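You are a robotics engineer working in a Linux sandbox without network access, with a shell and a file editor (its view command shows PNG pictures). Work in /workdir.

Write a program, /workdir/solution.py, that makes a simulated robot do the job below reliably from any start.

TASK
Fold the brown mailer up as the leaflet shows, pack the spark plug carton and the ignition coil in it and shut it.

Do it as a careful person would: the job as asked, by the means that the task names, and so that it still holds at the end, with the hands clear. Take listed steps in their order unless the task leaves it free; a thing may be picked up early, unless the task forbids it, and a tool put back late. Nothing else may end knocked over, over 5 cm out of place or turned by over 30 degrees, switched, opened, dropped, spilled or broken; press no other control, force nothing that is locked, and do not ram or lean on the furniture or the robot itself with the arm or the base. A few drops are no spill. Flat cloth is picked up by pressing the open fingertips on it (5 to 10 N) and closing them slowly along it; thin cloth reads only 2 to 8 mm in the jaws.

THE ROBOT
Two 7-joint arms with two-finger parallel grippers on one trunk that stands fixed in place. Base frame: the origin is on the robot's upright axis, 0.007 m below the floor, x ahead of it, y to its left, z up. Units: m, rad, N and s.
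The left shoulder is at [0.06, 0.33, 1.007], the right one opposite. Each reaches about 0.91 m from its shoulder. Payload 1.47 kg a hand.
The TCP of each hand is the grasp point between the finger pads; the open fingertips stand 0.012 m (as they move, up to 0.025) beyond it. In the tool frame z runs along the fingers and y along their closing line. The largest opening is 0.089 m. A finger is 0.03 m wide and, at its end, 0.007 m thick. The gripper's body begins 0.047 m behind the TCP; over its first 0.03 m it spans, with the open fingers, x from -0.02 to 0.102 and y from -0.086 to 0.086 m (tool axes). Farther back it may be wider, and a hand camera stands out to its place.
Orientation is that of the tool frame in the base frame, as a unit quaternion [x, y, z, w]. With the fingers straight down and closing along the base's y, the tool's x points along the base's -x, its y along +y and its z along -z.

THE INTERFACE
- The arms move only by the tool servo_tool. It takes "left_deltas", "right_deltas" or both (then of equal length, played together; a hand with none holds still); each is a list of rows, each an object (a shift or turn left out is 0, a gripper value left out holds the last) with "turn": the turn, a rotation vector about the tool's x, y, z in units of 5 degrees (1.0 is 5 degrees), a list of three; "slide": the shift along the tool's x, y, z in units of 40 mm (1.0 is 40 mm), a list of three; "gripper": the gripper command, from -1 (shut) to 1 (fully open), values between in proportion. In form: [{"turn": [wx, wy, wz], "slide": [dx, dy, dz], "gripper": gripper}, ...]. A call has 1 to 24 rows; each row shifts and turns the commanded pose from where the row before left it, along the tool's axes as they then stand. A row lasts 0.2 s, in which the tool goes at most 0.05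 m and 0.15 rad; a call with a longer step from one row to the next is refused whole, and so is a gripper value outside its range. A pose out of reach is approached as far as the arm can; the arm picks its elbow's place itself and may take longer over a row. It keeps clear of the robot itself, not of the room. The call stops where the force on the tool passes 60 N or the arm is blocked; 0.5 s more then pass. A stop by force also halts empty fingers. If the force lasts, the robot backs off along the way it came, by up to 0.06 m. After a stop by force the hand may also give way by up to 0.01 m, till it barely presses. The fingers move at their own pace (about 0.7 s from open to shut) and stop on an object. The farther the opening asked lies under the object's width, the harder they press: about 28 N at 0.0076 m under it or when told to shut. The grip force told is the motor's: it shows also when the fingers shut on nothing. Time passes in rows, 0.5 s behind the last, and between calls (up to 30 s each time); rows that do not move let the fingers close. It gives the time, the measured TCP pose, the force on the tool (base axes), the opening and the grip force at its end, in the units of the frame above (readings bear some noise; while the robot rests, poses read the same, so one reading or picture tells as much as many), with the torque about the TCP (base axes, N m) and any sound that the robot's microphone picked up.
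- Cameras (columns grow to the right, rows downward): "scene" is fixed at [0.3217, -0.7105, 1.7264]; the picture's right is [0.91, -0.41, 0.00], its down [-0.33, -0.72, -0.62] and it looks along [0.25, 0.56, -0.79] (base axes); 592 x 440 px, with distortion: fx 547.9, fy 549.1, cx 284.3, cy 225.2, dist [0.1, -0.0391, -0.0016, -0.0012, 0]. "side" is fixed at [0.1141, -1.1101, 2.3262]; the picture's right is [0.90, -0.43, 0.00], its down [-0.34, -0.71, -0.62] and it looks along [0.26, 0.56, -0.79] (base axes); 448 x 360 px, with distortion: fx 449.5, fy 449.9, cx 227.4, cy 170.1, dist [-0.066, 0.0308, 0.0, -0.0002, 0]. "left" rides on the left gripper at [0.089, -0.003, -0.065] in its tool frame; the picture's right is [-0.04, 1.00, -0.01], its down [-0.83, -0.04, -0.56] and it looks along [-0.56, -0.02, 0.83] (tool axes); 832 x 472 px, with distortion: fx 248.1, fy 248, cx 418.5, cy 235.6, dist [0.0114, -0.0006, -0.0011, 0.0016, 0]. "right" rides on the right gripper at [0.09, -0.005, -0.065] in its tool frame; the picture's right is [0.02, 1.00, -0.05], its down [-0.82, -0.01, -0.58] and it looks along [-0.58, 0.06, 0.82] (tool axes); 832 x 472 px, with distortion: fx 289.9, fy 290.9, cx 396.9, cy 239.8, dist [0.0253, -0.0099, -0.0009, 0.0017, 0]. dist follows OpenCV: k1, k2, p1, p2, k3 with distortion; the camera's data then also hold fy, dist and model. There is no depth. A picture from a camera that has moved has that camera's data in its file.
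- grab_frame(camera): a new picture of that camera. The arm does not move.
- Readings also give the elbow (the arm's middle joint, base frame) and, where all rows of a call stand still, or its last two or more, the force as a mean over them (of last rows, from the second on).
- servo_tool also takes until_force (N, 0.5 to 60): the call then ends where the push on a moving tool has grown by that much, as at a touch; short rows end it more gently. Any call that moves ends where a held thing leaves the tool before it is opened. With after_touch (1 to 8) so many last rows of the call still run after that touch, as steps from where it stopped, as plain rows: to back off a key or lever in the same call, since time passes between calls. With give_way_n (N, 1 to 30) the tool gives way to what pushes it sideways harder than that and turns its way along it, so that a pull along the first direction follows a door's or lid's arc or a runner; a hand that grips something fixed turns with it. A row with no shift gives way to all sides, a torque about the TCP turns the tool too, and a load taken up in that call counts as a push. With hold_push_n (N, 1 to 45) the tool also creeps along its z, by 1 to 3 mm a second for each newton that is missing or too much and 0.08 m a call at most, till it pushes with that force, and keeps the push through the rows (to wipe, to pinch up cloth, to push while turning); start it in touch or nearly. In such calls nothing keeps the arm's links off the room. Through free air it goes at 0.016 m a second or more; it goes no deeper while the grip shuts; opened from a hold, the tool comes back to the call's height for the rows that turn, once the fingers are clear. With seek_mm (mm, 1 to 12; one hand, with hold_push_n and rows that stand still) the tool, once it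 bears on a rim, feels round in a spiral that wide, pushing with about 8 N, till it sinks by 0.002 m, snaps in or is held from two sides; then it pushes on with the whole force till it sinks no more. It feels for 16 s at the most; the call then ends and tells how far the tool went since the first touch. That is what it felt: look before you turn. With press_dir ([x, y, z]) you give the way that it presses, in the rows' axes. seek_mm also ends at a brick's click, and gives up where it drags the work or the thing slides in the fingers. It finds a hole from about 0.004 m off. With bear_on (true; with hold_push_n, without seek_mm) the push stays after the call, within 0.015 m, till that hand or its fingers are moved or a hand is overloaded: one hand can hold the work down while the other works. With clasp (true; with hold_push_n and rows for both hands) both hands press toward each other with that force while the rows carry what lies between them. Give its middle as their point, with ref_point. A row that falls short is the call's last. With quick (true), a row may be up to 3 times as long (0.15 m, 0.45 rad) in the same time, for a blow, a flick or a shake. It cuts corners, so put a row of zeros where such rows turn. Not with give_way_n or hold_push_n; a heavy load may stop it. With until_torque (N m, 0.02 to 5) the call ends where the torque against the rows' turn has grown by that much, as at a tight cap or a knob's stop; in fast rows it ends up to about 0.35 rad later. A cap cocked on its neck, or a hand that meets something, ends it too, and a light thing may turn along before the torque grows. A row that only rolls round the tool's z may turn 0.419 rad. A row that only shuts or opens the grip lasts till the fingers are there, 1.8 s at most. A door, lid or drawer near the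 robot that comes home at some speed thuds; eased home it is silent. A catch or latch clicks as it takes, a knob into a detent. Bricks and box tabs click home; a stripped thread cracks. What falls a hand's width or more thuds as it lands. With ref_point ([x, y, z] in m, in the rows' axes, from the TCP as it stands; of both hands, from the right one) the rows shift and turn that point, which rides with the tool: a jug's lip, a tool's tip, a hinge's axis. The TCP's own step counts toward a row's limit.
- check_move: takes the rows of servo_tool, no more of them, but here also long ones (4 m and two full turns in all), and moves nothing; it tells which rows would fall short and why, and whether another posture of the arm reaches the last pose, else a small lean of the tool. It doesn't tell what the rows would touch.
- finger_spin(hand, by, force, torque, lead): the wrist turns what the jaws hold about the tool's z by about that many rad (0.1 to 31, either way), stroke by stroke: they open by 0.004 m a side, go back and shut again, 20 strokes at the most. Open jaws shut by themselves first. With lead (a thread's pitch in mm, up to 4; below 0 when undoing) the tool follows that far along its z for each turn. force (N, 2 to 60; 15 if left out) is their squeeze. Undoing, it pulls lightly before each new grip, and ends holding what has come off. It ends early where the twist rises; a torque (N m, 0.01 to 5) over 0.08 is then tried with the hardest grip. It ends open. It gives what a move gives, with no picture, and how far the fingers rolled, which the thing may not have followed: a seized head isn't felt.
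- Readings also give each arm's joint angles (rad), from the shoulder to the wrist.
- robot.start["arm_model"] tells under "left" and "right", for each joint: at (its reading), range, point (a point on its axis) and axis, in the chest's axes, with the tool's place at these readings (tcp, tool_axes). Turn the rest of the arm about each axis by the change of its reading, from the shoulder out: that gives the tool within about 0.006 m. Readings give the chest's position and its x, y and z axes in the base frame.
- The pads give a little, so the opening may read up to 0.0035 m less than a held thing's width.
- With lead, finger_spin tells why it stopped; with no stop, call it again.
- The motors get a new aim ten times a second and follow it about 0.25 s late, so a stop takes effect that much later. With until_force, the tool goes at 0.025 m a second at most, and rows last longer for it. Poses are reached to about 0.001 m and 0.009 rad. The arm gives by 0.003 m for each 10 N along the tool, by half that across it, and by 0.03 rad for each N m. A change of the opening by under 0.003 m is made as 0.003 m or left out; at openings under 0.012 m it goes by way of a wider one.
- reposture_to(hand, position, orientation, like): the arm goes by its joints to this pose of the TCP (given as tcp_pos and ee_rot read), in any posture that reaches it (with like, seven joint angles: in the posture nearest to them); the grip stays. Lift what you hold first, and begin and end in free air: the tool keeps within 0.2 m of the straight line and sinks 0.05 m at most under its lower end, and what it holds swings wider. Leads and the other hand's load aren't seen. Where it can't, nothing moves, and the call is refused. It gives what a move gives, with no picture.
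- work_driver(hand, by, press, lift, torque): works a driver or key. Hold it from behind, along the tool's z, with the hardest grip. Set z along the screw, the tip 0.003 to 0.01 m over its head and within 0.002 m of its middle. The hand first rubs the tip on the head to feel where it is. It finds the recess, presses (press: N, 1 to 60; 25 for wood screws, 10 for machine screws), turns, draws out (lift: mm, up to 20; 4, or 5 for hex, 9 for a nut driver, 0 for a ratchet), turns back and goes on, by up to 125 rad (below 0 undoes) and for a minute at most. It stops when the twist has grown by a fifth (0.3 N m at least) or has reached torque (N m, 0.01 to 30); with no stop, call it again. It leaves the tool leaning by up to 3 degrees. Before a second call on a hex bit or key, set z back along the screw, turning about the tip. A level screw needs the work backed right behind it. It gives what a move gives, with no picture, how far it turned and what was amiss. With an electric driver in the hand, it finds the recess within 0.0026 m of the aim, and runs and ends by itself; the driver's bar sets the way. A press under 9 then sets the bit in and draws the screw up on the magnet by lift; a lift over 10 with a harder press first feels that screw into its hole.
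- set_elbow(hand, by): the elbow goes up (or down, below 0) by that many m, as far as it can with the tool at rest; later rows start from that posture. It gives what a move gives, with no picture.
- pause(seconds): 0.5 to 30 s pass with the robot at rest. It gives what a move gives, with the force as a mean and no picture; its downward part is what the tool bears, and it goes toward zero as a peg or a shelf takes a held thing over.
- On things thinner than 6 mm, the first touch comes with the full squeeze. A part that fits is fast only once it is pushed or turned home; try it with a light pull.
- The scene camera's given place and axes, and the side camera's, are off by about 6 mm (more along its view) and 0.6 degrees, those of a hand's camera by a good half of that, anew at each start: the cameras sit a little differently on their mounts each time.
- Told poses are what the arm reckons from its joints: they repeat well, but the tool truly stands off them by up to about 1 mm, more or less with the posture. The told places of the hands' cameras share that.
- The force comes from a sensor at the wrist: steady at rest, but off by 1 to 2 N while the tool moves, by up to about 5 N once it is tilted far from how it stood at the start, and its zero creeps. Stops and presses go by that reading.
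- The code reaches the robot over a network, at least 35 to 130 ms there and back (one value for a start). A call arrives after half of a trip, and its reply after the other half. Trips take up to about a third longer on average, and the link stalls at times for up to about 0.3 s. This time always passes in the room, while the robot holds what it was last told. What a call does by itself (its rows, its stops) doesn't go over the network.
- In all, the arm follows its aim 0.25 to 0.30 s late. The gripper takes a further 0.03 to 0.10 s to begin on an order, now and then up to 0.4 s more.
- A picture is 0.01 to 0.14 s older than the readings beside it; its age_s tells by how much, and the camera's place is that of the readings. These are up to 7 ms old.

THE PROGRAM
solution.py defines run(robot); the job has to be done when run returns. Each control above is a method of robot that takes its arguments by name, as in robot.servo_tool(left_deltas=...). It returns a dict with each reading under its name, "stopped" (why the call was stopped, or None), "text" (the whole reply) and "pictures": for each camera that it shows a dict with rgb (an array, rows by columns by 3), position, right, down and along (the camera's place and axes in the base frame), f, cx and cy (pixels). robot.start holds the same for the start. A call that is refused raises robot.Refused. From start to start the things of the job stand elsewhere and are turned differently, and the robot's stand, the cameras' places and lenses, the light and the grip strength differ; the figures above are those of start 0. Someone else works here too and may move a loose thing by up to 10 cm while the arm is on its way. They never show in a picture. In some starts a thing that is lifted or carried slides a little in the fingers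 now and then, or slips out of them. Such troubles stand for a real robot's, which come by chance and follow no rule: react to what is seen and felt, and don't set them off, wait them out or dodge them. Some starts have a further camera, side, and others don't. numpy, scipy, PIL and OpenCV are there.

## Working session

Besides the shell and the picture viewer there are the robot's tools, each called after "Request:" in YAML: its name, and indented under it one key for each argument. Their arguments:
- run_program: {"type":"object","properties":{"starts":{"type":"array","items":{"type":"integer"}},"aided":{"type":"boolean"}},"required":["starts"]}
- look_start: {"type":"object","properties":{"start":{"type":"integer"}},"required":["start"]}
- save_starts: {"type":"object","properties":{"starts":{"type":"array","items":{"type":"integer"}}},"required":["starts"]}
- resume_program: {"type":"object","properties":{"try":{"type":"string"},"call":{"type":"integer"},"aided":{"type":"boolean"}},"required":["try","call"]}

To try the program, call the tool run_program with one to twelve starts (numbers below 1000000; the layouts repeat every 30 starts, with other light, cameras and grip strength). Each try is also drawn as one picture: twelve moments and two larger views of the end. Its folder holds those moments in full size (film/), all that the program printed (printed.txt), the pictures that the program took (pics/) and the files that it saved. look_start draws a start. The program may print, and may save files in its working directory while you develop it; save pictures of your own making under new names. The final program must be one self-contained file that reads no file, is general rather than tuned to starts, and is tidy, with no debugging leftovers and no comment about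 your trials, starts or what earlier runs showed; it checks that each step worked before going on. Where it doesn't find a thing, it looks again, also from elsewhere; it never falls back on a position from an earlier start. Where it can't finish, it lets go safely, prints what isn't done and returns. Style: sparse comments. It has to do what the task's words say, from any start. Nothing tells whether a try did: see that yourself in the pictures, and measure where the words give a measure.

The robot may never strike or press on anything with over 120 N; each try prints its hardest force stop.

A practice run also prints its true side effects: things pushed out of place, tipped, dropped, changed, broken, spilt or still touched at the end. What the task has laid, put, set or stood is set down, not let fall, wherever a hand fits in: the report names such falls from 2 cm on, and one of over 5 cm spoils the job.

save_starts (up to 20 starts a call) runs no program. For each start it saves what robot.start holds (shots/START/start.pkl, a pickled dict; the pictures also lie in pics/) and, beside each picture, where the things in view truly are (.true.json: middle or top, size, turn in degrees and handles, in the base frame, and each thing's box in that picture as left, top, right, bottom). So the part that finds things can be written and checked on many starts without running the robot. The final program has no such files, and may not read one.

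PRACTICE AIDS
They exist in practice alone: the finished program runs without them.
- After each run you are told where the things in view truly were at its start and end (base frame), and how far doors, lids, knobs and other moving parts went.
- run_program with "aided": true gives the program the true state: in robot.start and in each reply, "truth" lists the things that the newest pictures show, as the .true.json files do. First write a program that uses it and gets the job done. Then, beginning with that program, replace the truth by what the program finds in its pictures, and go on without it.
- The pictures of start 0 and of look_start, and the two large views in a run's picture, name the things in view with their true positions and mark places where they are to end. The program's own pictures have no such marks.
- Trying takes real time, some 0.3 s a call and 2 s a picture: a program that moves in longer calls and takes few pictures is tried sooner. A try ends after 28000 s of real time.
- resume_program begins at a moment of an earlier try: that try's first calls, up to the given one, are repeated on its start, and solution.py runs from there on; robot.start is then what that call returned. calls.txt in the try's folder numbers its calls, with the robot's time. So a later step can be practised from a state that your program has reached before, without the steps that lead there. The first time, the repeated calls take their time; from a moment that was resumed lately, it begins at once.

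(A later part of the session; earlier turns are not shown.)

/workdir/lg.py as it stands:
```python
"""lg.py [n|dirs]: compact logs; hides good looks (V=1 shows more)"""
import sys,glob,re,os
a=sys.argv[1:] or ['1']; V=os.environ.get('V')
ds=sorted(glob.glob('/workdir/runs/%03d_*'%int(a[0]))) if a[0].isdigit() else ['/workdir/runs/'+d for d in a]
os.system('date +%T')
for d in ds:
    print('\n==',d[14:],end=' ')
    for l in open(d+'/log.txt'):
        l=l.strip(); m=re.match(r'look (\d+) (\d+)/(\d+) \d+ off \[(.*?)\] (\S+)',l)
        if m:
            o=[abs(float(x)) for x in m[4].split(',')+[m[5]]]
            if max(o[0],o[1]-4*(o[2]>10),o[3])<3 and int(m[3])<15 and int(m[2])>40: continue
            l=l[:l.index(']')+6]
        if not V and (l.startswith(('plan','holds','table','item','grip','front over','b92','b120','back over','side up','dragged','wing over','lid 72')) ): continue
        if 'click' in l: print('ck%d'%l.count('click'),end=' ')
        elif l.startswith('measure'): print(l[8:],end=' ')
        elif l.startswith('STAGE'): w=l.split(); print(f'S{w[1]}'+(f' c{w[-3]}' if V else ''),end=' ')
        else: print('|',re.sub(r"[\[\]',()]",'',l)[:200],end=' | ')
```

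Request:
run_program:
  starts: [143,146,149,120,123,124,140,148]
  aided: true

```text
start 143: the program ran to its end; ended at 928 s after 575 calls; force stops 0; side effects: none; picture: runs/063_start143/film.png
truly, at the start (base frame, m): brown mailer middle [0.518, 0.278, 0.746], turned -56.0 degrees; spark plug carton middle [0.343, 0.642, 0.757], turned 69.0 degrees; brown mailer inside top [0.521, 0.28, 0.747], turned -56.0 degrees; ignition coil middle [0.841, 0.071, 0.755], turned 174.0 degrees; brown mailer left inner wall middle [0.419, 0.424, 0.746], turned to 0.0 degrees (shut 90.0, open 0.0); brown mailer left wall top middle [0.436, 0.399, 0.746], turned to 0.0 degrees (shut 90.0, open 0.0); brown mailer left outer wall middle [0.452, 0.375, 0.746], turned to -0.0 degrees (shut 90.0, open 0.0); brown mailer left front ear middle [0.388, 0.324, 0.746], turned to -0.0 degrees (shut 90.0, open 0.0); brown mailer left back ear middle [0.523, 0.416, 0.746], turned to 0.0 degrees (shut 90.0, open 0.0); brown mailer left lid wing middle [0.6, 0.454, 0.746], turned to 0.0 degrees (shut 90.0, open 0.0); brown mailer front wall middle [0.449, 0.231, 0.746], turned to 0.0 degrees (shut 90.0, open 0.0); brown mailer back wall middle [0.587, 0.325, 0.746], turned to -0.0 degrees (shut 90.0, open 0.0); brown mailer lid middle [0.655, 0.371, 0.746], turned to -0.0 degrees (shut 90.0, open 0.0)
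truly, at the end (base frame, m): brown mailer middle [0.585, 0.191, 0.746], turned -88.0 degrees; spark plug carton middle [0.593, 0.224, 0.759], turned -178.0 degrees; brown mailer inside top [0.589, 0.191, 0.747], turned -88.0 degrees; ignition coil middle [0.596, 0.166, 0.758], turned -178.0 degrees; brown mailer right wall top middle [0.588, 0.104, 0.8], turned to 83.7 degrees (shut 90.0, open 0.0); brown mailer left wall top middle [0.582, 0.278, 0.8], turned to 86.1 degrees (shut 90.0, open 0.0); brown mailer right lid wing middle [0.587, 0.112, 0.778], turned to 92.3 degrees (shut 90.0, open 0.0); brown mailer left lid wing middle [0.582, 0.27, 0.778], turned to 90.5 degrees (shut 90.0, open 0.0); brown mailer right outer wall middle [0.588, 0.101, 0.773], turned to 89.5 degrees (shut 90.0, open 0.0); brown mailer right inner wall middle [0.588, 0.107, 0.774], turned to 95.6 degrees (shut 90.0, open 0.0); brown mailer left outer wall middle [0.582, 0.28, 0.773], turned to 89.5 degrees (shut 90.0, open 0.0); brown mailer right front ear middle [0.556, 0.103, 0.772], turned to 89.5 degrees (shut 90.0, open 0.0); brown mailer left inner wall middle [0.582, 0.274, 0.774], turned to 93.1 degrees (shut 90.0, open 0.0); brown mailer left front ear middle [0.55, 0.276, 0.772], turned to 89.5 degrees (shut 90.0, open 0.0); brown mailer right back ear middle [0.619, 0.105, 0.771], turned to 89.5 degrees (shut 90.0, open 0.0); brown mailer left back ear middle [0.613, 0.279, 0.771], turned to 89.5 degrees (shut 90.0, open 0.0)
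truly, parts that move: brown mailer left inner wall turns from 90 (shut) to 0 (open) degrees: 0 at the start, 0 to 118.8 on the way, 93.1 at the end; brown mailer left wall top turns from 90 (shut) to 0 (open) degrees: 0 at the start, -0.2 to 86.1 on the way, 86.1 at the end; brown mailer left outer wall turns from 90 (shut) to 0 (open) degrees: -0 at the start, -0 to 90.6 on the way, 89.5 at the end; brown mailer left front ear turns from 90 (shut) to 0 (open) degrees: -0 at the start, -21.9 to 150.9 on the way, 89.5 at the end; brown mailer left back ear turns from 90 (shut) to 0 (open) degrees: 0 at the start, -33.2 to 138.8 on the way, 89.5 at the end; brown mailer left lid wing turns from 90 (shut) to 0 (open) degrees: 0 at the start, 0 to 154.3 on the way, 90.5 at the end; brown mailer front wall turns from 90 (shut) to 0 (open) degrees: 0 at the start, 0 to 145.2 on the way, 89.2 at the end; brown mailer back wall turns from 90 (shut) to 0 (open) degrees: -0 at the start, -0 to 151.4 on the way, 91.3 at the end
fold the left side wall: the tabs have not clicked home
pack the coil: the coil has moved
The mailer is folded, packed and shut.

start 146: the program ran to its end; ended at 743 s after 450 calls; force stops 0; side effects: none; picture: runs/063_start146/film.png
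truly, at the start (base frame, m): brown mailer middle [0.598, -0.106, 0.74], turned -18.0 degrees; spark plug carton middle [0.636, 0.399, 0.751], turned -85.0 degrees; brown mailer inside top [0.599, -0.102, 0.741], turned -18.0 degrees; ignition coil middle [0.616, -0.319, 0.75], turned -82.0 degrees; brown mailer left front ear middle [0.467, -0.15, 0.74], turned to -0.0 degrees (shut 90.0, open 0.0); brown mailer front wall middle [0.572, -0.185, 0.74], turned to 0.0 degrees (shut 90.0, open 0.0); brown mailer left outer wall middle [0.486, -0.07, 0.74], turned to -0.0 degrees (shut 90.0, open 0.0); brown mailer left wall top middle [0.458, -0.061, 0.74], turned to -0.0 degrees (shut 90.0, open 0.0); brown mailer left inner wall middle [0.43, -0.052, 0.74], turned to -0.0 degrees (shut 90.0, open 0.0); brown mailer right front ear middle [0.679, -0.218, 0.74], turned to -0.0 degrees (shut 90.0, open 0.0); brown mailer left back ear middle [0.517, 0.006, 0.74], turned to 0.0 degrees (shut 90.0, open 0.0); brown mailer right outer wall middle [0.709, -0.142, 0.74], turned to -0.0 degrees (shut 90.0, open 0.0); brown mailer back wall middle [0.624, -0.027, 0.74], turned to -0.0 degrees (shut 90.0, open 0.0); brown mailer right wall top middle [0.738, -0.151, 0.74], turned to 0.0 degrees (shut 90.0, open 0.0); brown mailer right inner wall middle [0.766, -0.16, 0.74], turned to 0.0 degrees (shut 90.0, open 0.0); brown mailer right back ear middle [0.729, -0.062, 0.74], turned to 0.0 degrees (shut 90.0, open 0.0)
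truly, at the end (base frame, m): brown mailer middle [0.551, 0.002, 0.74], turned -87.0 degrees; brown mailer inside top [0.555, 0.002, 0.741], turned -87.0 degrees; ignition coil middle [0.559, -0.026, 0.752], turned 4.0 degrees; brown mailer right wall top middle [0.556, -0.085, 0.795], turned to 84.2 degrees (shut 90.0, open 0.0); brown mailer left wall top middle [0.547, 0.089, 0.795], turned to 83.4 degrees (shut 90.0, open 0.0); brown mailer right lid wing middle [0.555, -0.078, 0.772], turned to 88.9 degrees (shut 90.0, open 0.0); brown mailer left lid wing middle [0.546, 0.082, 0.772], turned to 88.9 degrees (shut 90.0, open 0.0); brown mailer right outer wall middle [0.556, -0.088, 0.767], turned to 89.5 degrees (shut 90.0, open 0.0); brown mailer right inner wall middle [0.555, -0.082, 0.768], turned to 95.0 degrees (shut 90.0, open 0.0); brown mailer left outer wall middle [0.546, 0.091, 0.767], turned to 89.5 degrees (shut 90.0, open 0.0); brown mailer right front ear middle [0.524, -0.087, 0.766], turned to 89.5 degrees (shut 90.0, open 0.0); brown mailer left inner wall middle [0.547, 0.085, 0.768], turned to 95.8 degrees (shut 90.0, open 0.0); brown mailer left front ear middle [0.515, 0.087, 0.766], turned to 89.5 degrees (shut 90.0, open 0.0); brown mailer right back ear middle [0.587, -0.083, 0.765], turned to 89.5 degrees (shut 90.0, open 0.0); brown mailer left back ear middle [0.578, 0.09, 0.765], turned to 89.5 degrees (shut 90.0, open 0.0); brown mailer lid middle [0.551, 0.002, 0.792], turned to 91.0 degrees (shut 90.0, open 0.0)
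truly, parts that move: brown mailer left front ear turns from 90 (shut) to 0 (open) degrees: -0 at the start, -31.9 to 151 on the way, 89.5 at the end; brown mailer front wall turns from 90 (shut) to 0 (open) degrees: 0 at the start, -5.5 to 149.1 on the way, 89.2 at the end; brown mailer left outer wall turns from 90 (shut) to 0 (open) degrees: -0 at the start, -0 to 90.5 on the way, 89.5 at the end; brown mailer left wall top turns from 90 (shut) to 0 (open) degrees: -0 at the start, -0.2 to 98.1 on the way, 83.4 at the end; brown mailer left inner wall turns from 90 (shut) to 0 (open) degrees: -0 at the start, -0.1 to 109.5 on the way, 95.8 at the end; brown mailer right front ear turns from 90 (shut) to 0 (open) degrees: -0 at the start, -31.9 to 149.9 on the way, 89.5 at the end; brown mailer left back ear turns from 90 (shut) to 0 (open) degrees: 0 at the start, -38.4 to 141.9 on the way, 89.5 at the end; brown mailer right outer wall turns from 90 (shut) to 0 (open) degrees: -0 at the start, -0 to 90.5 on the way, 89.5 at the end
The mailer is folded, packed and shut.

start 149: the program ran to its end; ended at 774 s after 480 calls; force stops 0; side effects: none; picture: runs/063_start149/film.png
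truly, at the start (base frame, m): brown mailer middle [0.597, -0.024, 0.74], turned -151.0 degrees; spark plug carton middle [0.687, -0.374, 0.751], turned -3.0 degrees; brown mailer inside top [0.598, -0.028, 0.741], turned -151.0 degrees; ignition coil middle [0.588, 0.223, 0.749], turned -57.0 degrees; brown mailer front wall middle [0.556, 0.048, 0.74], turned to 0.0 degrees (shut 90.0, open 0.0); brown mailer right back ear middle [0.539, -0.15, 0.74], turned to 0.0 degrees (shut 90.0, open 0.0); brown mailer left front ear middle [0.654, 0.101, 0.74], turned to -0.0 degrees (shut 90.0, open 0.0); brown mailer right inner wall middle [0.442, -0.11, 0.74], turned to -0.0 degrees (shut 90.0, open 0.0); brown mailer right wall top middle [0.468, -0.096, 0.74], turned to -0.0 degrees (shut 90.0, open 0.0); brown mailer right lid wing middle [0.59, -0.219, 0.74], turned to 0.0 degrees (shut 90.0, open 0.0); brown mailer right outer wall middle [0.494, -0.081, 0.74], turned to -0.0 degrees (shut 90.0, open 0.0); brown mailer right front ear middle [0.459, -0.006, 0.74], turned to -0.0 degrees (shut 90.0, open 0.0); brown mailer back wall middle [0.637, -0.098, 0.74], turned to -0.0 degrees (shut 90.0, open 0.0); brown mailer left outer wall middle [0.699, 0.032, 0.74], turned to -0.0 degrees (shut 90.0, open 0.0); brown mailer lid middle [0.677, -0.169, 0.74], turned to -0.0 degrees (shut 90.0, open 0.0); brown mailer left wall top middle [0.725, 0.047, 0.74], turned to 0.0 degrees (shut 90.0, open 0.0)
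truly, at the end (base frame, m): brown mailer middle [0.55, -0.053, 0.74], turned -89.0 degrees; spark plug carton middle [0.561, -0.083, 0.753], turned -178.0 degrees; brown mailer inside top [0.554, -0.053, 0.741], turned -89.0 degrees; ignition coil middle [0.555, -0.027, 0.751], turned 3.0 degrees; brown mailer left wall top middle [0.548, 0.034, 0.794], turned to 83.4 degrees (shut 90.0, open 0.0); brown mailer right wall top middle [0.553, -0.14, 0.794], turned to 84.1 degrees (shut 90.0, open 0.0); brown mailer left lid wing middle [0.548, 0.026, 0.772], turned to 90.9 degrees (shut 90.0, open 0.0); brown mailer right lid wing middle [0.552, -0.133, 0.772], turned to 89.8 degrees (shut 90.0, open 0.0); brown mailer left outer wall middle [0.548, 0.037, 0.767], turned to 89.5 degrees (shut 90.0, open 0.0); brown mailer right outer wall middle [0.553, -0.143, 0.767], turned to 89.5 degrees (shut 90.0, open 0.0); brown mailer left inner wall middle [0.548, 0.03, 0.768], turned to 95.8 degrees (shut 90.0, open 0.0); brown mailer right inner wall middle [0.552, -0.137, 0.768], turned to 95.1 degrees (shut 90.0, open 0.0); brown mailer left front ear middle [0.516, 0.033, 0.766], turned to 89.5 degrees (shut 90.0, open 0.0); brown mailer right front ear middle [0.521, -0.141, 0.766], turned to 89.5 degrees (shut 90.0, open 0.0); brown mailer left back ear middle [0.579, 0.034, 0.765], turned to 89.5 degrees (shut 90.0, open 0.0); brown mailer right back ear middle [0.584, -0.139, 0.765], turned to 89.5 degrees (shut 90.0, open 0.0)
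truly, parts that move: brown mailer front wall turns from 90 (shut) to 0 (open) degrees: 0 at the start, -1.6 to 149.1 on the way, 89.3 at the end; brown mailer right back ear turns from 90 (shut) to 0 (open) degrees: 0 at the start, -34.1 to 141.4 on the way, 89.5 at the end; brown mailer left front ear turns from 90 (shut) to 0 (open) degrees: -0 at the start, -32.2 to 154.1 on the way, 89.5 at the end; brown mailer right inner wall turns from 90 (shut) to 0 (open) degrees: -0 at the start, -0 to 106.7 on the way, 95.1 at the end; brown mailer right wall top turns from 90 (shut) to 0 (open) degrees: -0 at the start, -0 to 101.2 on the way, 84.1 at the end; brown mailer right lid wing turns from 90 (shut) to 0 (open) degrees: 0 at the start, 0 to 153.3 on the way, 89.8 at the end; brown mailer right outer wall turns from 90 (shut) to 0 (open) degrees: -0 at the start, -0 to 90.5 on the way, 89.5 at the end; brown mailer right front ear turns from 90 (shut) to 0 (open) degrees: -0 at the start, -32.2 to 150 on the way, 89.5 at the end
The mailer is folded, packed and shut.

start 120: the program ran to its end; ended at 968 s after 595 calls; force stops 0; side effects: none; picture: runs/063_start120/film.png
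truly, at the start (base frame, m): brown mailer middle [0.604, -0.085, 0.748], turned -70.0 degrees; spark plug carton middle [0.578, 0.23, 0.761], turned 85.0 degrees; brown mailer inside top [0.608, -0.084, 0.749], turned -70.0 degrees; ignition coil middle [0.575, -0.403, 0.757], turned -80.0 degrees; brown mailer right front ear middle [0.565, -0.218, 0.748], turned to -0.0 degrees (shut 90.0, open 0.0); brown mailer left inner wall middle [0.543, 0.08, 0.748], turned to 0.0 degrees (shut 90.0, open 0.0); brown mailer left front ear middle [0.488, -0.009, 0.748], turned to -0.0 degrees (shut 90.0, open 0.0); brown mailer left wall top middle [0.553, 0.053, 0.748], turned to 0.0 degrees (shut 90.0, open 0.0); brown mailer left outer wall middle [0.563, 0.024, 0.748], turned to -0.0 degrees (shut 90.0, open 0.0); brown mailer right inner wall middle [0.665, -0.251, 0.748], turned to 0.0 degrees (shut 90.0, open 0.0); brown mailer right wall top middle [0.655, -0.223, 0.748], turned to 0.0 degrees (shut 90.0, open 0.0); brown mailer right outer wall middle [0.644, -0.195, 0.748], turned to -0.0 degrees (shut 90.0, open 0.0); brown mailer front wall middle [0.526, -0.114, 0.748], turned to 0.0 degrees (shut 90.0, open 0.0); brown mailer left back ear middle [0.642, 0.047, 0.748], turned to 0.0 degrees (shut 90.0, open 0.0); brown mailer right back ear middle [0.719, -0.161, 0.748], turned to 0.0 degrees (shut 90.0, open 0.0); brown mailer back wall middle [0.682, -0.056, 0.748], turned to -0.0 degrees (shut 90.0, open 0.0)
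truly, at the end (base frame, m): brown mailer middle [0.554, -0.055, 0.748], turned -89.0 degrees; spark plug carton middle [0.559, -0.024, 0.763], turned -179.0 degrees; brown mailer inside top [0.558, -0.055, 0.749], turned -89.0 degrees; ignition coil middle [0.563, -0.083, 0.76], turned 5.0 degrees; brown mailer left wall top middle [0.551, 0.032, 0.803], turned to 85.2 degrees (shut 90.0, open 0.0); brown mailer right wall top middle [0.556, -0.142, 0.803], turned to 83.7 degrees (shut 90.0, open 0.0); brown mailer left lid wing middle [0.551, 0.025, 0.78], turned to 89.6 degrees (shut 90.0, open 0.0); brown mailer right lid wing middle [0.555, -0.134, 0.78], turned to 92.1 degrees (shut 90.0, open 0.0); brown mailer left outer wall middle [0.551, 0.035, 0.776], turned to 89.5 degrees (shut 90.0, open 0.0); brown mailer right outer wall middle [0.556, -0.145, 0.776], turned to 89.5 degrees (shut 90.0, open 0.0); brown mailer left inner wall middle [0.552, 0.029, 0.776], turned to 94.0 degrees (shut 90.0, open 0.0); brown mailer right inner wall middle [0.556, -0.139, 0.777], turned to 95.5 degrees (shut 90.0, open 0.0); brown mailer right front ear middle [0.524, -0.143, 0.774], turned to 89.5 degrees (shut 90.0, open 0.0); brown mailer left back ear middle [0.583, 0.033, 0.774], turned to 89.5 degrees (shut 90.0, open 0.0); brown mailer right back ear middle [0.587, -0.141, 0.774], turned to 89.5 degrees (shut 90.0, open 0.0); brown mailer lid middle [0.554, -0.055, 0.8], turned to 91.4 degrees (shut 90.0, open 0.0)
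truly, parts that move: brown mailer right front ear turns from 90 (shut) to 0 (open) degrees: -0 at the start, -53.4 to 149.5 on the way, 89.5 at the end; brown mailer left inner wall turns from 90 (shut) to 0 (open) degrees: 0 at the start, 0 to 109.4 on the way, 94 at the end; brown mailer left front ear turns from 90 (shut) to 0 (open) degrees: -0 at the start, -53.4 to 150.7 on the way, 89.5 at the end; brown mailer left wall top turns from 90 (shut) to 0 (open) degrees: 0 at the start, -0.2 to 87.6 on the way, 85.2 at the end; brown mailer left outer wall turns from 90 (shut) to 0 (open) degrees: -0 at the start, -0 to 90.5 on the way, 89.5 at the end; brown mailer right inner wall turns from 90 (shut) to 0 (open) degrees: 0 at the start, 0 to 108.2 on the way, 95.5 at the end; brown mailer right wall top turns from 90 (shut) to 0 (open) degrees: 0 at the start, 0 to 101.1 on the way, 83.7 at the end; brown mailer right outer wall turns from 90 (shut) to 0 (open) degrees: -0 at the start, -0 to 90.6 on the way, 89.5 at the end
fold the right side wall: the fold stands at 52 degrees
The mailer is folded, packed and shut.

start 123: the program ran to its end; ended at 804 s after 487 calls; force stops 0; side effects: none; picture: runs/063_start123/film.png
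truly, at the start (base frame, m): brown mailer middle [0.578, -0.025, 0.743], turned -144.0 degrees; spark plug carton middle [0.648, 0.195, 0.754], turned -43.0 degrees; brown mailer inside top [0.58, -0.028, 0.744], turned -144.0 degrees; ignition coil middle [0.523, -0.374, 0.753], turned 157.0 degrees; brown mailer front wall middle [0.529, 0.043, 0.743], turned to 0.0 degrees (shut 90.0, open 0.0); brown mailer right back ear middle [0.535, -0.156, 0.743], turned to 0.0 degrees (shut 90.0, open 0.0); brown mailer right front ear middle [0.439, -0.023, 0.743], turned to -0.0 degrees (shut 90.0, open 0.0); brown mailer right lid wing middle [0.594, -0.219, 0.743], turned to 0.0 degrees (shut 90.0, open 0.0); brown mailer right inner wall middle [0.434, -0.127, 0.743], turned to 0.0 degrees (shut 90.0, open 0.0); brown mailer right wall top middle [0.458, -0.11, 0.743], turned to 0.0 degrees (shut 90.0, open 0.0); brown mailer left front ear middle [0.62, 0.107, 0.743], turned to -0.0 degrees (shut 90.0, open 0.0); brown mailer right outer wall middle [0.483, -0.093, 0.743], turned to -0.0 degrees (shut 90.0, open 0.0); brown mailer left outer wall middle [0.673, 0.044, 0.743], turned to -0.0 degrees (shut 90.0, open 0.0); brown mailer lid middle [0.674, -0.159, 0.743], turned to -0.0 degrees (shut 90.0, open 0.0); brown mailer back wall middle [0.626, -0.092, 0.743], turned to -0.0 degrees (shut 90.0, open 0.0); brown mailer left wall top middle [0.697, 0.061, 0.743], turned to 0.0 degrees (shut 90.0, open 0.0)
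truly, at the end (base frame, m): brown mailer middle [0.551, -0.035, 0.743], turned -85.0 degrees; spark plug carton middle [0.557, -0.004, 0.757], turned -175.0 degrees; ignition coil middle [0.56, -0.06, 0.755], turned 6.0 degrees; brown mailer left wall top middle [0.544, 0.051, 0.798], turned to 83.2 degrees (shut 90.0, open 0.0); brown mailer right wall top middle [0.558, -0.122, 0.798], turned to 83.6 degrees (shut 90.0, open 0.0); brown mailer left lid wing middle [0.544, 0.044, 0.775], turned to 90.1 degrees (shut 90.0, open 0.0); brown mailer left outer wall middle [0.544, 0.054, 0.771], turned to 89.5 degrees (shut 90.0, open 0.0); brown mailer right lid wing middle [0.557, -0.114, 0.775], turned to 93.2 degrees (shut 90.0, open 0.0); brown mailer left inner wall middle [0.544, 0.048, 0.771], turned to 96.0 degrees (shut 90.0, open 0.0); brown mailer right outer wall middle [0.558, -0.125, 0.771], turned to 89.5 degrees (shut 90.0, open 0.0); brown mailer right inner wall middle [0.557, -0.119, 0.771], turned to 95.6 degrees (shut 90.0, open 0.0); brown mailer right front ear middle [0.526, -0.124, 0.769], turned to 89.5 degrees (shut 90.0, open 0.0); brown mailer left back ear middle [0.575, 0.054, 0.768], turned to 89.5 degrees (shut 90.0, open 0.0); brown mailer right back ear middle [0.589, -0.119, 0.768], turned to 89.5 degrees (shut 90.0, open 0.0); brown mailer lid middle [0.551, -0.035, 0.795], turned to 91.3 degrees (shut 90.0, open 0.0); brown mailer front wall middle [0.494, -0.04, 0.77], turned to 89.3 degrees (shut 90.0, open 0.0)
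truly, parts that move: brown mailer front wall turns from 90 (shut) to 0 (open) degrees: 0 at the start, -3.2 to 148.2 on the way, 89.3 at the end; brown mailer right back ear turns from 90 (shut) to 0 (open) degrees: 0 at the start, -39.8 to 140.3 on the way, 89.5 at the end; brown mailer right front ear turns from 90 (shut) to 0 (open) degrees: -0 at the start, -27.8 to 150.9 on the way, 89.5 at the end; brown mailer right lid wing turns from 90 (shut) to 0 (open) degrees: 0 at the start, 0 to 159 on the way, 93.2 at the end; brown mailer right inner wall turns from 90 (shut) to 0 (open) degrees: 0 at the start, 0 to 108 on the way, 95.6 at the end; brown mailer right wall top turns from 90 (shut) to 0 (open) degrees: 0 at the start, 0 to 101.2 on the way, 83.6 at the end; brown mailer left front ear turns from 90 (shut) to 0 (open) degrees: -0 at the start, -27.8 to 150.9 on the way, 89.5 at the end; brown mailer right outer wall turns from 90 (shut) to 0 (open) degrees: -0 at the start, -0 to 90.5 on the way, 89.5 at the end
The mailer is folded, packed and shut.

start 124: the program ran to its end; ended at 959 s after 601 calls; force stops 0; side effects: none; picture: runs/063_start124/film.png
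truly, at the start (base frame, m): brown mailer middle [0.608, -0.178, 0.744], turned -109.0 degrees; spark plug carton middle [0.755, 0.026, 0.756], turned 129.0 degrees; brown mailer inside top [0.612, -0.179, 0.746], turned -109.0 degrees; ignition coil middle [0.537, -0.528, 0.755], turned 2.0 degrees; brown mailer left front ear middle [0.566, -0.046, 0.744], turned to -0.0 degrees (shut 90.0, open 0.0); brown mailer left wall top middle [0.655, -0.038, 0.744], turned to 0.0 degrees (shut 90.0, open 0.0); brown mailer left inner wall middle [0.665, -0.01, 0.744], turned to 0.0 degrees (shut 90.0, open 0.0); brown mailer left outer wall middle [0.646, -0.067, 0.744], turned to -0.0 degrees (shut 90.0, open 0.0); brown mailer front wall middle [0.529, -0.151, 0.744], turned to 0.0 degrees (shut 90.0, open 0.0); brown mailer right inner wall middle [0.552, -0.345, 0.744], turned to 0.0 degrees (shut 90.0, open 0.0); brown mailer left back ear middle [0.721, -0.098, 0.744], turned to 0.0 degrees (shut 90.0, open 0.0); brown mailer right wall top middle [0.561, -0.317, 0.744], turned to 0.0 degrees (shut 90.0, open 0.0); brown mailer right front ear middle [0.495, -0.257, 0.744], turned to -0.0 degrees (shut 90.0, open 0.0); brown mailer right outer wall middle [0.571, -0.289, 0.744], turned to -0.0 degrees (shut 90.0, open 0.0); brown mailer back wall middle [0.687, -0.204, 0.744], turned to -0.0 degrees (shut 90.0, open 0.0); brown mailer right back ear middle [0.65, -0.309, 0.744], turned to 0.0 degrees (shut 90.0, open 0.0)
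truly, at the end (base frame, m): brown mailer middle [0.544, -0.139, 0.744], turned -96.0 degrees; spark plug carton middle [0.555, -0.112, 0.758], turned -6.0 degrees; brown mailer inside top [0.548, -0.14, 0.746], turned -96.0 degrees; ignition coil middle [0.549, -0.168, 0.757], turned 174.0 degrees; brown mailer left wall top middle [0.553, -0.053, 0.799], turned to 83.5 degrees (shut 90.0, open 0.0); brown mailer right wall top middle [0.535, -0.226, 0.799], turned to 83.7 degrees (shut 90.0, open 0.0); brown mailer left lid wing middle [0.552, -0.061, 0.776], turned to 91.7 degrees (shut 90.0, open 0.0); brown mailer left outer wall middle [0.553, -0.05, 0.772], turned to 89.5 degrees (shut 90.0, open 0.0); brown mailer left inner wall middle [0.552, -0.056, 0.773], turned to 95.7 degrees (shut 90.0, open 0.0); brown mailer right lid wing middle [0.535, -0.218, 0.777], turned to 92.5 degrees (shut 90.0, open 0.0); brown mailer left front ear middle [0.521, -0.05, 0.77], turned to 89.5 degrees (shut 90.0, open 0.0); brown mailer right outer wall middle [0.535, -0.229, 0.772], turned to 89.5 degrees (shut 90.0, open 0.0); brown mailer right inner wall middle [0.535, -0.223, 0.773], turned to 95.5 degrees (shut 90.0, open 0.0); brown mailer right front ear middle [0.503, -0.223, 0.77], turned to 89.5 degrees (shut 90.0, open 0.0); brown mailer left back ear middle [0.584, -0.056, 0.77], turned to 89.5 degrees (shut 90.0, open 0.0); brown mailer right back ear middle [0.566, -0.229, 0.77], turned to 89.5 degrees (shut 90.0, open 0.0)
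truly, parts that move: brown mailer left front ear turns from 90 (shut) to 0 (open) degrees: -0 at the start, -26.4 to 148.8 on the way, 89.5 at the end; brown mailer left wall top turns from 90 (shut) to 0 (open) degrees: 0 at the start, -0.2 to 99.2 on the way, 83.5 at the end; brown mailer left inner wall turns from 90 (shut) to 0 (open) degrees: 0 at the start, -0.1 to 108.7 on the way, 95.7 at the end; brown mailer left outer wall turns from 90 (shut) to 0 (open) degrees: -0 at the start, -0 to 90.5 on the way, 89.5 at the end; brown mailer front wall turns from 90 (shut) to 0 (open) degrees: 0 at the start, -3.1 to 146.8 on the way, 89.3 at the end; brown mailer right inner wall turns from 90 (shut) to 0 (open) degrees: 0 at the start, 0 to 108.4 on the way, 95.5 at the end; brown mailer left back ear turns from 90 (shut) to 0 (open) degrees: 0 at the start, -34.5 to 141.3 on the way, 89.5 at the end; brown mailer right wall top turns from 90 (shut) to 0 (open) degrees: 0 at the start, 0 to 100.7 on the way, 83.7 at the end
pack the coil: the coil has moved
pack the coil: a move was stopped: stopped in row 8 (right hand): the held thing left the tool; the commanded pose is now the measured one
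The mailer is folded, packed and shut.

start 140: the program ran to its end; ended at 1173 s after 664 calls; force stops 0; side effects: none; picture: runs/063_start140/film.png
truly, at the start (base frame, m): brown mailer middle [0.618, -0.2, 0.744], turned -6.0 degrees; spark plug carton middle [0.802, 0.123, 0.757], turned -142.0 degrees; brown mailer inside top [0.618, -0.196, 0.745], turned -6.0 degrees; ignition coil middle [0.611, -0.387, 0.754], turned 83.0 degrees; brown mailer left front ear middle [0.499, -0.271, 0.744], turned to -0.0 degrees (shut 90.0, open 0.0); brown mailer left inner wall middle [0.442, -0.183, 0.744], turned to -0.0 degrees (shut 90.0, open 0.0); brown mailer left lid wing middle [0.535, -0.024, 0.744], turned to 0.0 degrees (shut 90.0, open 0.0); brown mailer left wall top middle [0.471, -0.186, 0.744], turned to -0.0 degrees (shut 90.0, open 0.0); brown mailer left outer wall middle [0.501, -0.189, 0.744], turned to -0.0 degrees (shut 90.0, open 0.0); brown mailer front wall middle [0.609, -0.283, 0.744], turned to 0.0 degrees (shut 90.0, open 0.0); brown mailer left back ear middle [0.515, -0.107, 0.744], turned to 0.0 degrees (shut 90.0, open 0.0); brown mailer lid middle [0.634, -0.035, 0.744], turned to -0.0 degrees (shut 90.0, open 0.0); brown mailer tuck flap middle [0.642, 0.043, 0.744], turned to -0.0 degrees (shut 90.0, open 0.0); brown mailer back wall middle [0.626, -0.117, 0.744], turned to -0.0 degrees (shut 90.0, open 0.0); brown mailer right front ear middle [0.72, -0.293, 0.744], turned to -0.0 degrees (shut 90.0, open 0.0); brown mailer right outer wall middle [0.734, -0.212, 0.744], turned to -0.0 degrees (shut 90.0, open 0.0)
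truly, at the end (base frame, m): brown mailer middle [0.548, -0.089, 0.744], turned -90.0 degrees; spark plug carton middle [0.554, -0.06, 0.759], turned 179.0 degrees; brown mailer inside top [0.552, -0.089, 0.745], turned -90.0 degrees; ignition coil middle [0.554, -0.116, 0.756], turned 180.0 degrees; brown mailer left wall top middle [0.548, -0.002, 0.799], turned to 82.4 degrees (shut 90.0, open 0.0); brown mailer right wall top middle [0.548, -0.176, 0.799], turned to 84.1 degrees (shut 90.0, open 0.0); brown mailer left lid wing middle [0.547, -0.009, 0.776], turned to 88.9 degrees (shut 90.0, open 0.0); brown mailer right lid wing middle [0.547, -0.167, 0.776], turned to 95.6 degrees (shut 90.0, open 0.0); brown mailer left outer wall middle [0.548, 0.0, 0.771], turned to 89.5 degrees (shut 90.0, open 0.0); brown mailer right outer wall middle [0.548, -0.179, 0.771], turned to 89.5 degrees (shut 90.0, open 0.0); brown mailer left inner wall middle [0.548, -0.006, 0.772], turned to 96.8 degrees (shut 90.0, open 0.0); brown mailer right inner wall middle [0.548, -0.173, 0.772], turned to 95.2 degrees (shut 90.0, open 0.0); brown mailer left front ear middle [0.516, -0.002, 0.77], turned to 89.5 degrees (shut 90.0, open 0.0); brown mailer right front ear middle [0.516, -0.176, 0.77], turned to 89.5 degrees (shut 90.0, open 0.0); brown mailer left back ear middle [0.579, -0.003, 0.769], turned to 89.5 degrees (shut 90.0, open 0.0); brown mailer right back ear middle [0.579, -0.176, 0.769], turned to 89.5 degrees (shut 90.0, open 0.0)
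truly, parts that move: brown mailer left front ear turns from 90 (shut) to 0 (open) degrees: -0 at the start, -51 to 152 on the way, 89.5 at the end; brown mailer left inner wall turns from 90 (shut) to 0 (open) degrees: -0 at the start, -0 to 109.9 on the way, 96.8 at the end; brown mailer left lid wing turns from 90 (shut) to 0 (open) degrees: 0 at the start, 0 to 149.2 on the way, 88.9 at the end; brown mailer left wall top turns from 90 (shut) to 0 (open) degrees: -0 at the start, -0.2 to 82.4 on the way, 82.4 at the end; brown mailer left outer wall turns from 90 (shut) to 0 (open) degrees: -0 at the start, -0 to 90.5 on the way, 89.5 at the end; brown mailer front wall turns from 90 (shut) to 0 (open) degrees: 0 at the start, -0.2 to 153.6 on the way, 89.3 at the end; brown mailer left back ear turns from 90 (shut) to 0 (open) degrees: 0 at the start, -32.2 to 139.7 on the way, 89.5 at the end; brown mailer lid turns from 90 (shut) to 0 (open) degrees: -0 at the start, -5.3 to 91.1 on the way, 91.1 at the end
fold the front wall: the fold stands at 116 degrees
The mailer is folded, packed and shut.

start 148: the program ran to its end; ended at 916 s after 564 calls; force stops 0; side effects: none; picture: runs/063_start148/film.png
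truly, at the start (base frame, m): brown mailer middle [0.425, -0.021, 0.748], turned -170.0 degrees; spark plug carton middle [0.392, -0.326, 0.76], turned 21.0 degrees; brown mailer inside top [0.425, -0.025, 0.75], turned -170.0 degrees; ignition coil middle [0.605, 0.235, 0.757], turned 46.0 degrees; brown mailer front wall middle [0.41, 0.061, 0.748], turned to 0.0 degrees (shut 90.0, open 0.0); brown mailer left front ear middle [0.52, 0.079, 0.748], turned to -0.0 degrees (shut 90.0, open 0.0); brown mailer left outer wall middle [0.54, 0.0, 0.748], turned to -0.0 degrees (shut 90.0, open 0.0); brown mailer left wall top middle [0.569, 0.005, 0.748], turned to 0.0 degrees (shut 90.0, open 0.0); brown mailer lid middle [0.454, -0.184, 0.748], turned to -0.0 degrees (shut 90.0, open 0.0); brown mailer right front ear middle [0.301, 0.04, 0.748], turned to -0.0 degrees (shut 90.0, open 0.0); brown mailer right lid wing middle [0.356, -0.203, 0.748], turned to 0.0 degrees (shut 90.0, open 0.0); brown mailer tuck flap middle [0.468, -0.262, 0.748], turned to -0.0 degrees (shut 90.0, open 0.0); brown mailer left inner wall middle [0.599, 0.01, 0.748], turned to 0.0 degrees (shut 90.0, open 0.0); brown mailer back wall middle [0.44, -0.103, 0.748], turned to -0.0 degrees (shut 90.0, open 0.0); brown mailer right back ear middle [0.33, -0.122, 0.748], turned to 0.0 degrees (shut 90.0, open 0.0); brown mailer right outer wall middle [0.31, -0.042, 0.748], turned to -0.0 degrees (shut 90.0, open 0.0)
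truly, at the end (base frame, m): brown mailer middle [0.483, 0.003, 0.748], turned -90.0 degrees; spark plug carton middle [0.493, -0.026, 0.763], turned -180.0 degrees; brown mailer inside top [0.487, 0.003, 0.75], turned -90.0 degrees; brown mailer left wall top middle [0.483, 0.09, 0.803], turned to 84.1 degrees (shut 90.0, open 0.0); brown mailer right wall top middle [0.484, -0.084, 0.803], turned to 83.7 degrees (shut 90.0, open 0.0); brown mailer left lid wing middle [0.482, 0.083, 0.781], turned to 91.7 degrees (shut 90.0, open 0.0); brown mailer right lid wing middle [0.483, -0.077, 0.781], turned to 89.5 degrees (shut 90.0, open 0.0); brown mailer left outer wall middle [0.483, 0.093, 0.776], turned to 89.5 degrees (shut 90.0, open 0.0); brown mailer right outer wall middle [0.484, -0.086, 0.776], turned to 89.5 degrees (shut 90.0, open 0.0); brown mailer left inner wall middle [0.483, 0.087, 0.777], turned to 95.1 degrees (shut 90.0, open 0.0); brown mailer left front ear middle [0.451, 0.09, 0.774], turned to 89.5 degrees (shut 90.0, open 0.0); brown mailer right inner wall middle [0.484, -0.08, 0.777], turned to 95.5 degrees (shut 90.0, open 0.0); brown mailer right front ear middle [0.452, -0.084, 0.774], turned to 89.5 degrees (shut 90.0, open 0.0); brown mailer left back ear middle [0.514, 0.09, 0.774], turned to 89.5 degrees (shut 90.0, open 0.0); brown mailer right back ear middle [0.515, -0.083, 0.774], turned to 89.5 degrees (shut 90.0, open 0.0); brown mailer lid middle [0.484, 0.003, 0.801], turned to 91.4 degrees (shut 90.0, open 0.0)
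truly, parts that move: brown mailer front wall turns from 90 (shut) to 0 (open) degrees: 0 at the start, -2.7 to 151.4 on the way, 89.3 at the end; brown mailer left front ear turns from 90 (shut) to 0 (open) degrees: -0 at the start, -42.4 to 151.2 on the way, 89.5 at the end; brown mailer left outer wall turns from 90 (shut) to 0 (open) degrees: -0 at the start, -0 to 90.5 on the way, 89.5 at the end; brown mailer left wall top turns from 90 (shut) to 0 (open) degrees: 0 at the start, -0.2 to 99.7 on the way, 84.1 at the end; brown mailer lid turns from 90 (shut) to 0 (open) degrees: -0 at the start, -5.1 to 91.5 on the way, 91.4 at the end; brown mailer right front ear turns from 90 (shut) to 0 (open) degrees: -0 at the start, -42.4 to 152.6 on the way, 89.5 at the end; brown mailer right lid wing turns from 90 (shut) to 0 (open) degrees: 0 at the start, 0 to 152.3 on the way, 89.5 at the end; brown mailer tuck flap turns from 90 (shut) to 0 (open) degrees: -0 at the start, -0 to 123.6 on the way, 88.1 at the end
pack the carton: the carton is not between the fingers
The mailer is folded, packed and shut.
```

```bash
cd /workdir && python3 lg.py 63 | cut -c1-1500
```

```text
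16:43:21

== 063_start120 S0 S1 bw 23/23 S2 | look 2 534/20 178 off 0.6 4.5 20.7 -0.2 | fw 90/92 S3 | look 4 331/24 219 off 0.2 -0.3 -0.3 -0.3 | bw 93 S4 | look 2 212/20 222 off -0.6 1.7 -0.3 -0.3 | | look 2 160/19 225 off 0.4 1.1 -0.3 -0.1 | | look 1 393/27 235 off 0.3 -0.6 -0.3 0.1 | | look 2 181/28 240 off -0.1 -1.7 -0.3 0.4  | | look 3 132/25 243 off -0.2 -0.8 -0.3 -0.0 | | ear over 247 off -0.2 -0.8 -0.3 1.0  bw=80 rbe=140 | | look 2 133/27 250 off 1.0 -0.6 -0.3 -0.3 | | ear over 254 off -0.0 -0.6 -0.3 -0.3  rfe=149 | | look 1 171/16 257 off 0.3 -0.1 -0.3 0.5  | | look 0 421/19 265 off 0.4 -0.1 -0.3 0.5 | rbe 80/81 rfe 82/86 S5 | look 1 167/21 270 off 0.7 0.7 -0.3 0.7 | | ear over 277 off 1.0 0.7 -0.3 -0.2  lbe=139 | | ear over 284 off 1.2 0.9 -0.3 0.6  lfe=150 | lbe 80/80 lfe 86/87 S6 ck2 | pressed 321 off -0.3 0.2 -0.3 0.0  bw=88 liw=96 lwt=84 | low 90/90 S7 | pressed 354 off 11.6 6.8 -0.3 -0.0 | | pressed 363 off 13.8 12.8 -0.3 -6.0  riw=59 | | pressed 372 off 14.8 11.7 -0.3 -7.0  rbe=89 rfe=90 riw=56 | row 52/50 | FAILED 380 the fold stands at 52 degrees | | failed 381 off -0.1 -0.5 -0.3 0.2 | S7' row 46/50 row 52/50 | pressed 428 off 8.0 2.9 -0.3 -0.0  riw=94 rwt=77 | ck2 row 90/90 S8 S9 S10 tf 39/40 S11 rlw 87/92 S12 llw 89/90 S13 l 92/91 | DONE 968.2 | 
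== 063_start123 S0 S1 bw 23/23 S2 fw 87/88 S3 bw 91 S4 | ear over 221 off -1.5 -1.2 -0.2 0.4  bw=81 rbe=139 | | ear over 228 off 0.2 -0.9 -0.2 0.3  fw=90 rfe=150 | rbe 80/80 rfe 84/87 S5 | ear over 252 off 1.0 1.4 -0.2 -0.1  lbe=140 | | ear over 259 off 0.6 0.3 -0.2 0.8  lfe=151 | lbe 78/81 lfe 86/87 S6 ck2 low 90/90 S7 ck2 row 92/90 S8 S9 S10 tf 37/38 S11 rlw 91/93 S12 llw 89/90 S13 l 94/91 | DONE 804.2 | 
== 063_start124 S0 S1 bw 23/23 S2 fw 87/87 S3 bw 90 S4 | ear over 239 off -0.9 0.5 0.3 -0.0  bw=80 rbe=139 | | ear over 246 off -1.0 -0.5 0.3 -0.1  rfe=150 | rbe 78/80 rfe 84/87 S5 | ear over 270 off 0.6 0.8 -0.7 0.0  lbe=140 | | ear over 277 off 1.9 0.0 -0.7 -0.0  lfe=149 | lbe 76/80 lfe 82/86 S6 ck2 low 90/90 S7 ck2 row 90/90 S8 S9 | FAILED 387 the coil has moved | | failed 388 off 1.4 0.7 -0.7 0.4 | S9' | ! 696.6 stopped in row 8 right hand: the held thing left the tool; the commanded pose is now the measured one | | FAILED 443 a move was stopped: stopped in row 8 right hand: the held thing left the tool; the commanded pose is now the measured one | | failed 444 off 0.5 0.6 -0.7 0.2 | S9'' S10 tf 39/41 S11 rlw 88/92 S12 llw 87/92 S13 | look 4 236/0 579 off -3.0 -0.1 -0.7 -0.0 | | look 1 230/0 584 off -3.2 0.1 -0.7 -0.0 | l 92 | DONE 958.9 | 
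== 063_start140 S0 S1 bw 23/23 S2 fw 116/84 | FAILED 300 the fold stands at 116 degrees | | failed 301 off 1.5 4.5 21.0 0.1 22 | S2' fw 87/84 fw 112/84 | look 7 559/16 332 off 1.3 3.4 21.0 -0.7 | fw 90/92 S3 | look 3 87/17 342 off -1.9 1.8 -0.0 -0.9 | | look 11 250/28 351 off 0.3 -0.5 -0.0 0.2  | | look 3 173/25 356 off -0.7 -1.0 -0.0 0.1 | | look 4 447/19 374 off 0.6 0.6 -0.0 -0.4 | bw 89 S4 | look 0 373/21 377 off 0.6 0.5 -0.0 -0.2 | | look 1 424/16 389 off 0.9 0.6 -0.0 0.1 | | look 2 246/15 394 off -0.4 1.1 -0.0 -0.1 | | ear over 401 off -1.5 1.1 -0.0 -0.4  bw=78 rbe=137 | | ear over 408 off -1.0 0.8 -0.0 -0.4  rfe=150 | | look 1 187/15 411 off -0.6 0.6 -0.0 -0.6 | rbe 78/79 rfe 84/87 S5 | ear over 431 off 1.5 1.2 -0.0 -0.3  lbe=137 | | ear over 438 off 0.5 1.0 -0.0 0.5  lfe=152 | lbe 80/79 lfe 86/88 S6 ck2 | pressed 474 off -4.1 2.2 -0.0 -0.1  bw=88 liw=97 lwt=82 | low 90/90 S7 ck2 row 92/90 S8 S9 S10 tf 42/43 S11 rlw 94/96 S12 llw 86/88 S13 l 90 | DONE 1173.2 | 
== 063_start143 S0 S1 | look 2 201/23 92 off -0.2 -0.6 -0.2 0.3 | bw 24/23 S2 fw 85/86 S3 | look 2 291/21 170 off 0.4 0.1 -0.2 -0.4 | bw 91 S4 | look 1 248/20 173 off 0.8 -0.1 -0.2 -0.4 | | look 1 336/20 185 off -0.3 0.1 -0.2 -0.0 | | ear over 197 off -1.2 -0.3 -0.2 -0.1  bw=79 rbe=138 | | ear over 204 off 0.4 -0.4 -0.2 -0.0  rfe=150 | | look 1 342/19 215 off 0.5 0.2 -0.2 0.0 | rbe 78/79 rfe 86/87 S5 | ear over 227 off 1.5 -0.2 -0.2 0.1  lbe=136 | | ear over 234 off 1.0 0.0 -0.2 0.3  lfe=150 | lbe 78/78 lfe 88/87 S6 | pressed 269 off -3.7 2.2 -0.2 -0.6  liw=110 lwt=67 | | pressed 278 off -19.7 2.1 -0.2 0.4  liw=83 lwt=73 | | pressed 287 off -26.7 4.1 -0.2 0.4  liw=80 low=88 lwt=69 | | look 56 394/0 294 off -1.5 3.3 -0.2 -0.5 | low 98/44 ck1 | failed 295 off -1.5 3.3 -0.2 -0.5 | S6' | look 10 202/0 299 off 7.2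 0.3 -0.2 -0.1 | low 50/44 low 52/44 | look 6 334/15 307 off 5.1 1.6 -0.2 0.3 | | look 3 189/0 310 off 6.8 0.7 -0.2 0.6  | ck2 | pressed 341 off -3.1 1.2 -0.2 0.1  bw=87 liw=93 lwt=86 | low 90/90 S7 ck2 row 92/90 S8 S9 | FAILED 418 the coil has moved | | failed 419 off -0.4 0.9 -0.2 0.2 | S9' S10 tf 38/42 S11 rlw 88/92 S12 llw 88/90 S13 l 92 | DONE 928.1 | 
== 063_start146 S0 S1 bw 23/22 S2 fw 87/88 S3 bw 91 S4 | ear over 193 off -0.4 -0.2 0.1 0.6  bw=79 rbe=138 | | ear over 200 off 0.3 -1.8 0.1 -0.4  rfe=150 | rbe 80/79 rfe 88/86 S5 | ear over 223 off 0.6 0.1 0.1 0.0  bw=82 lbe=141 | | ear over 230 off 0.7 0.6 0.1 -0.4  lfe=150 | lbe 80/81 lfe 84/86 S6 ck2 low 90/90 S7 ck2 row 90/90 S8 S9 S10 | look 3 367/18 367 off 0.4 -2.4 0.1 -0.9 | tf 39/40 S11 rlw 86/89 S12 llw 85/87 S13 l 92/91 | DONE 742.5 | 
== 063_start148 S0 S1 bw 23/23 S2 | look 3 611/22 186 off 0.2 4.1 21.6 -0.1 | fw 86/90 S3 bw 93 S4 | ear over 253 off -0.8 0.8 -0.4 0.3  bw=80 rbe=139 | | ear over 260 off -1.0 0.3 -0.4 -0.6  rfe=153 | rbe 80/80 rfe 84/88 S5 | ear over 283 off 1.6 0.2 -0.4 -0.3  lbe=138 | | ear over 290 off -0.8 -0.3 -0.4 1.0  lfe=151 | lbe 80/79 lfe 86/87 S6 ck2 low 90/90 S7 ck2 row 92/90 S8 | FAILED 376 the carton is not between the fingers | | failed 377 off -0.0 0.2 -0.4 0.3 | S8' S9 S10 tf 39/41 S11 rlw 89/90 S12 llw 89/92 S13 | look 3 315/0 542 off -3.2 -0.9 -0.4 -0.4 | l 90/91 | DONE 916.0 | 
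== 063_start149 S0 S1 bw 24/23 S2 fw 86/88 S3 bw 90 S4 | ear over 212 off -0.9 -0.3 0.2 -0.0  bw=79 rbe=140 | | ear over 219 off -0.9 -0.5 0.2 -0.0  rfe=150 | rbe 80/80 rfe 84/86 S5 | ear over 243 off -0.6 1.5 0.2 0.3  lbe=139 | | ear over 250 off 0.2 0.1 0.2 0.2  lfe=152 | lbe 80/80 lfe 86/88 S6 ck2 low 90/90 S7 ck2 row 90/90 S8 S9 S10 tf 40/41 S11 rlw 86/90 S12 llw 87/91 S13 l 90 | DONE 773.9 | 
```

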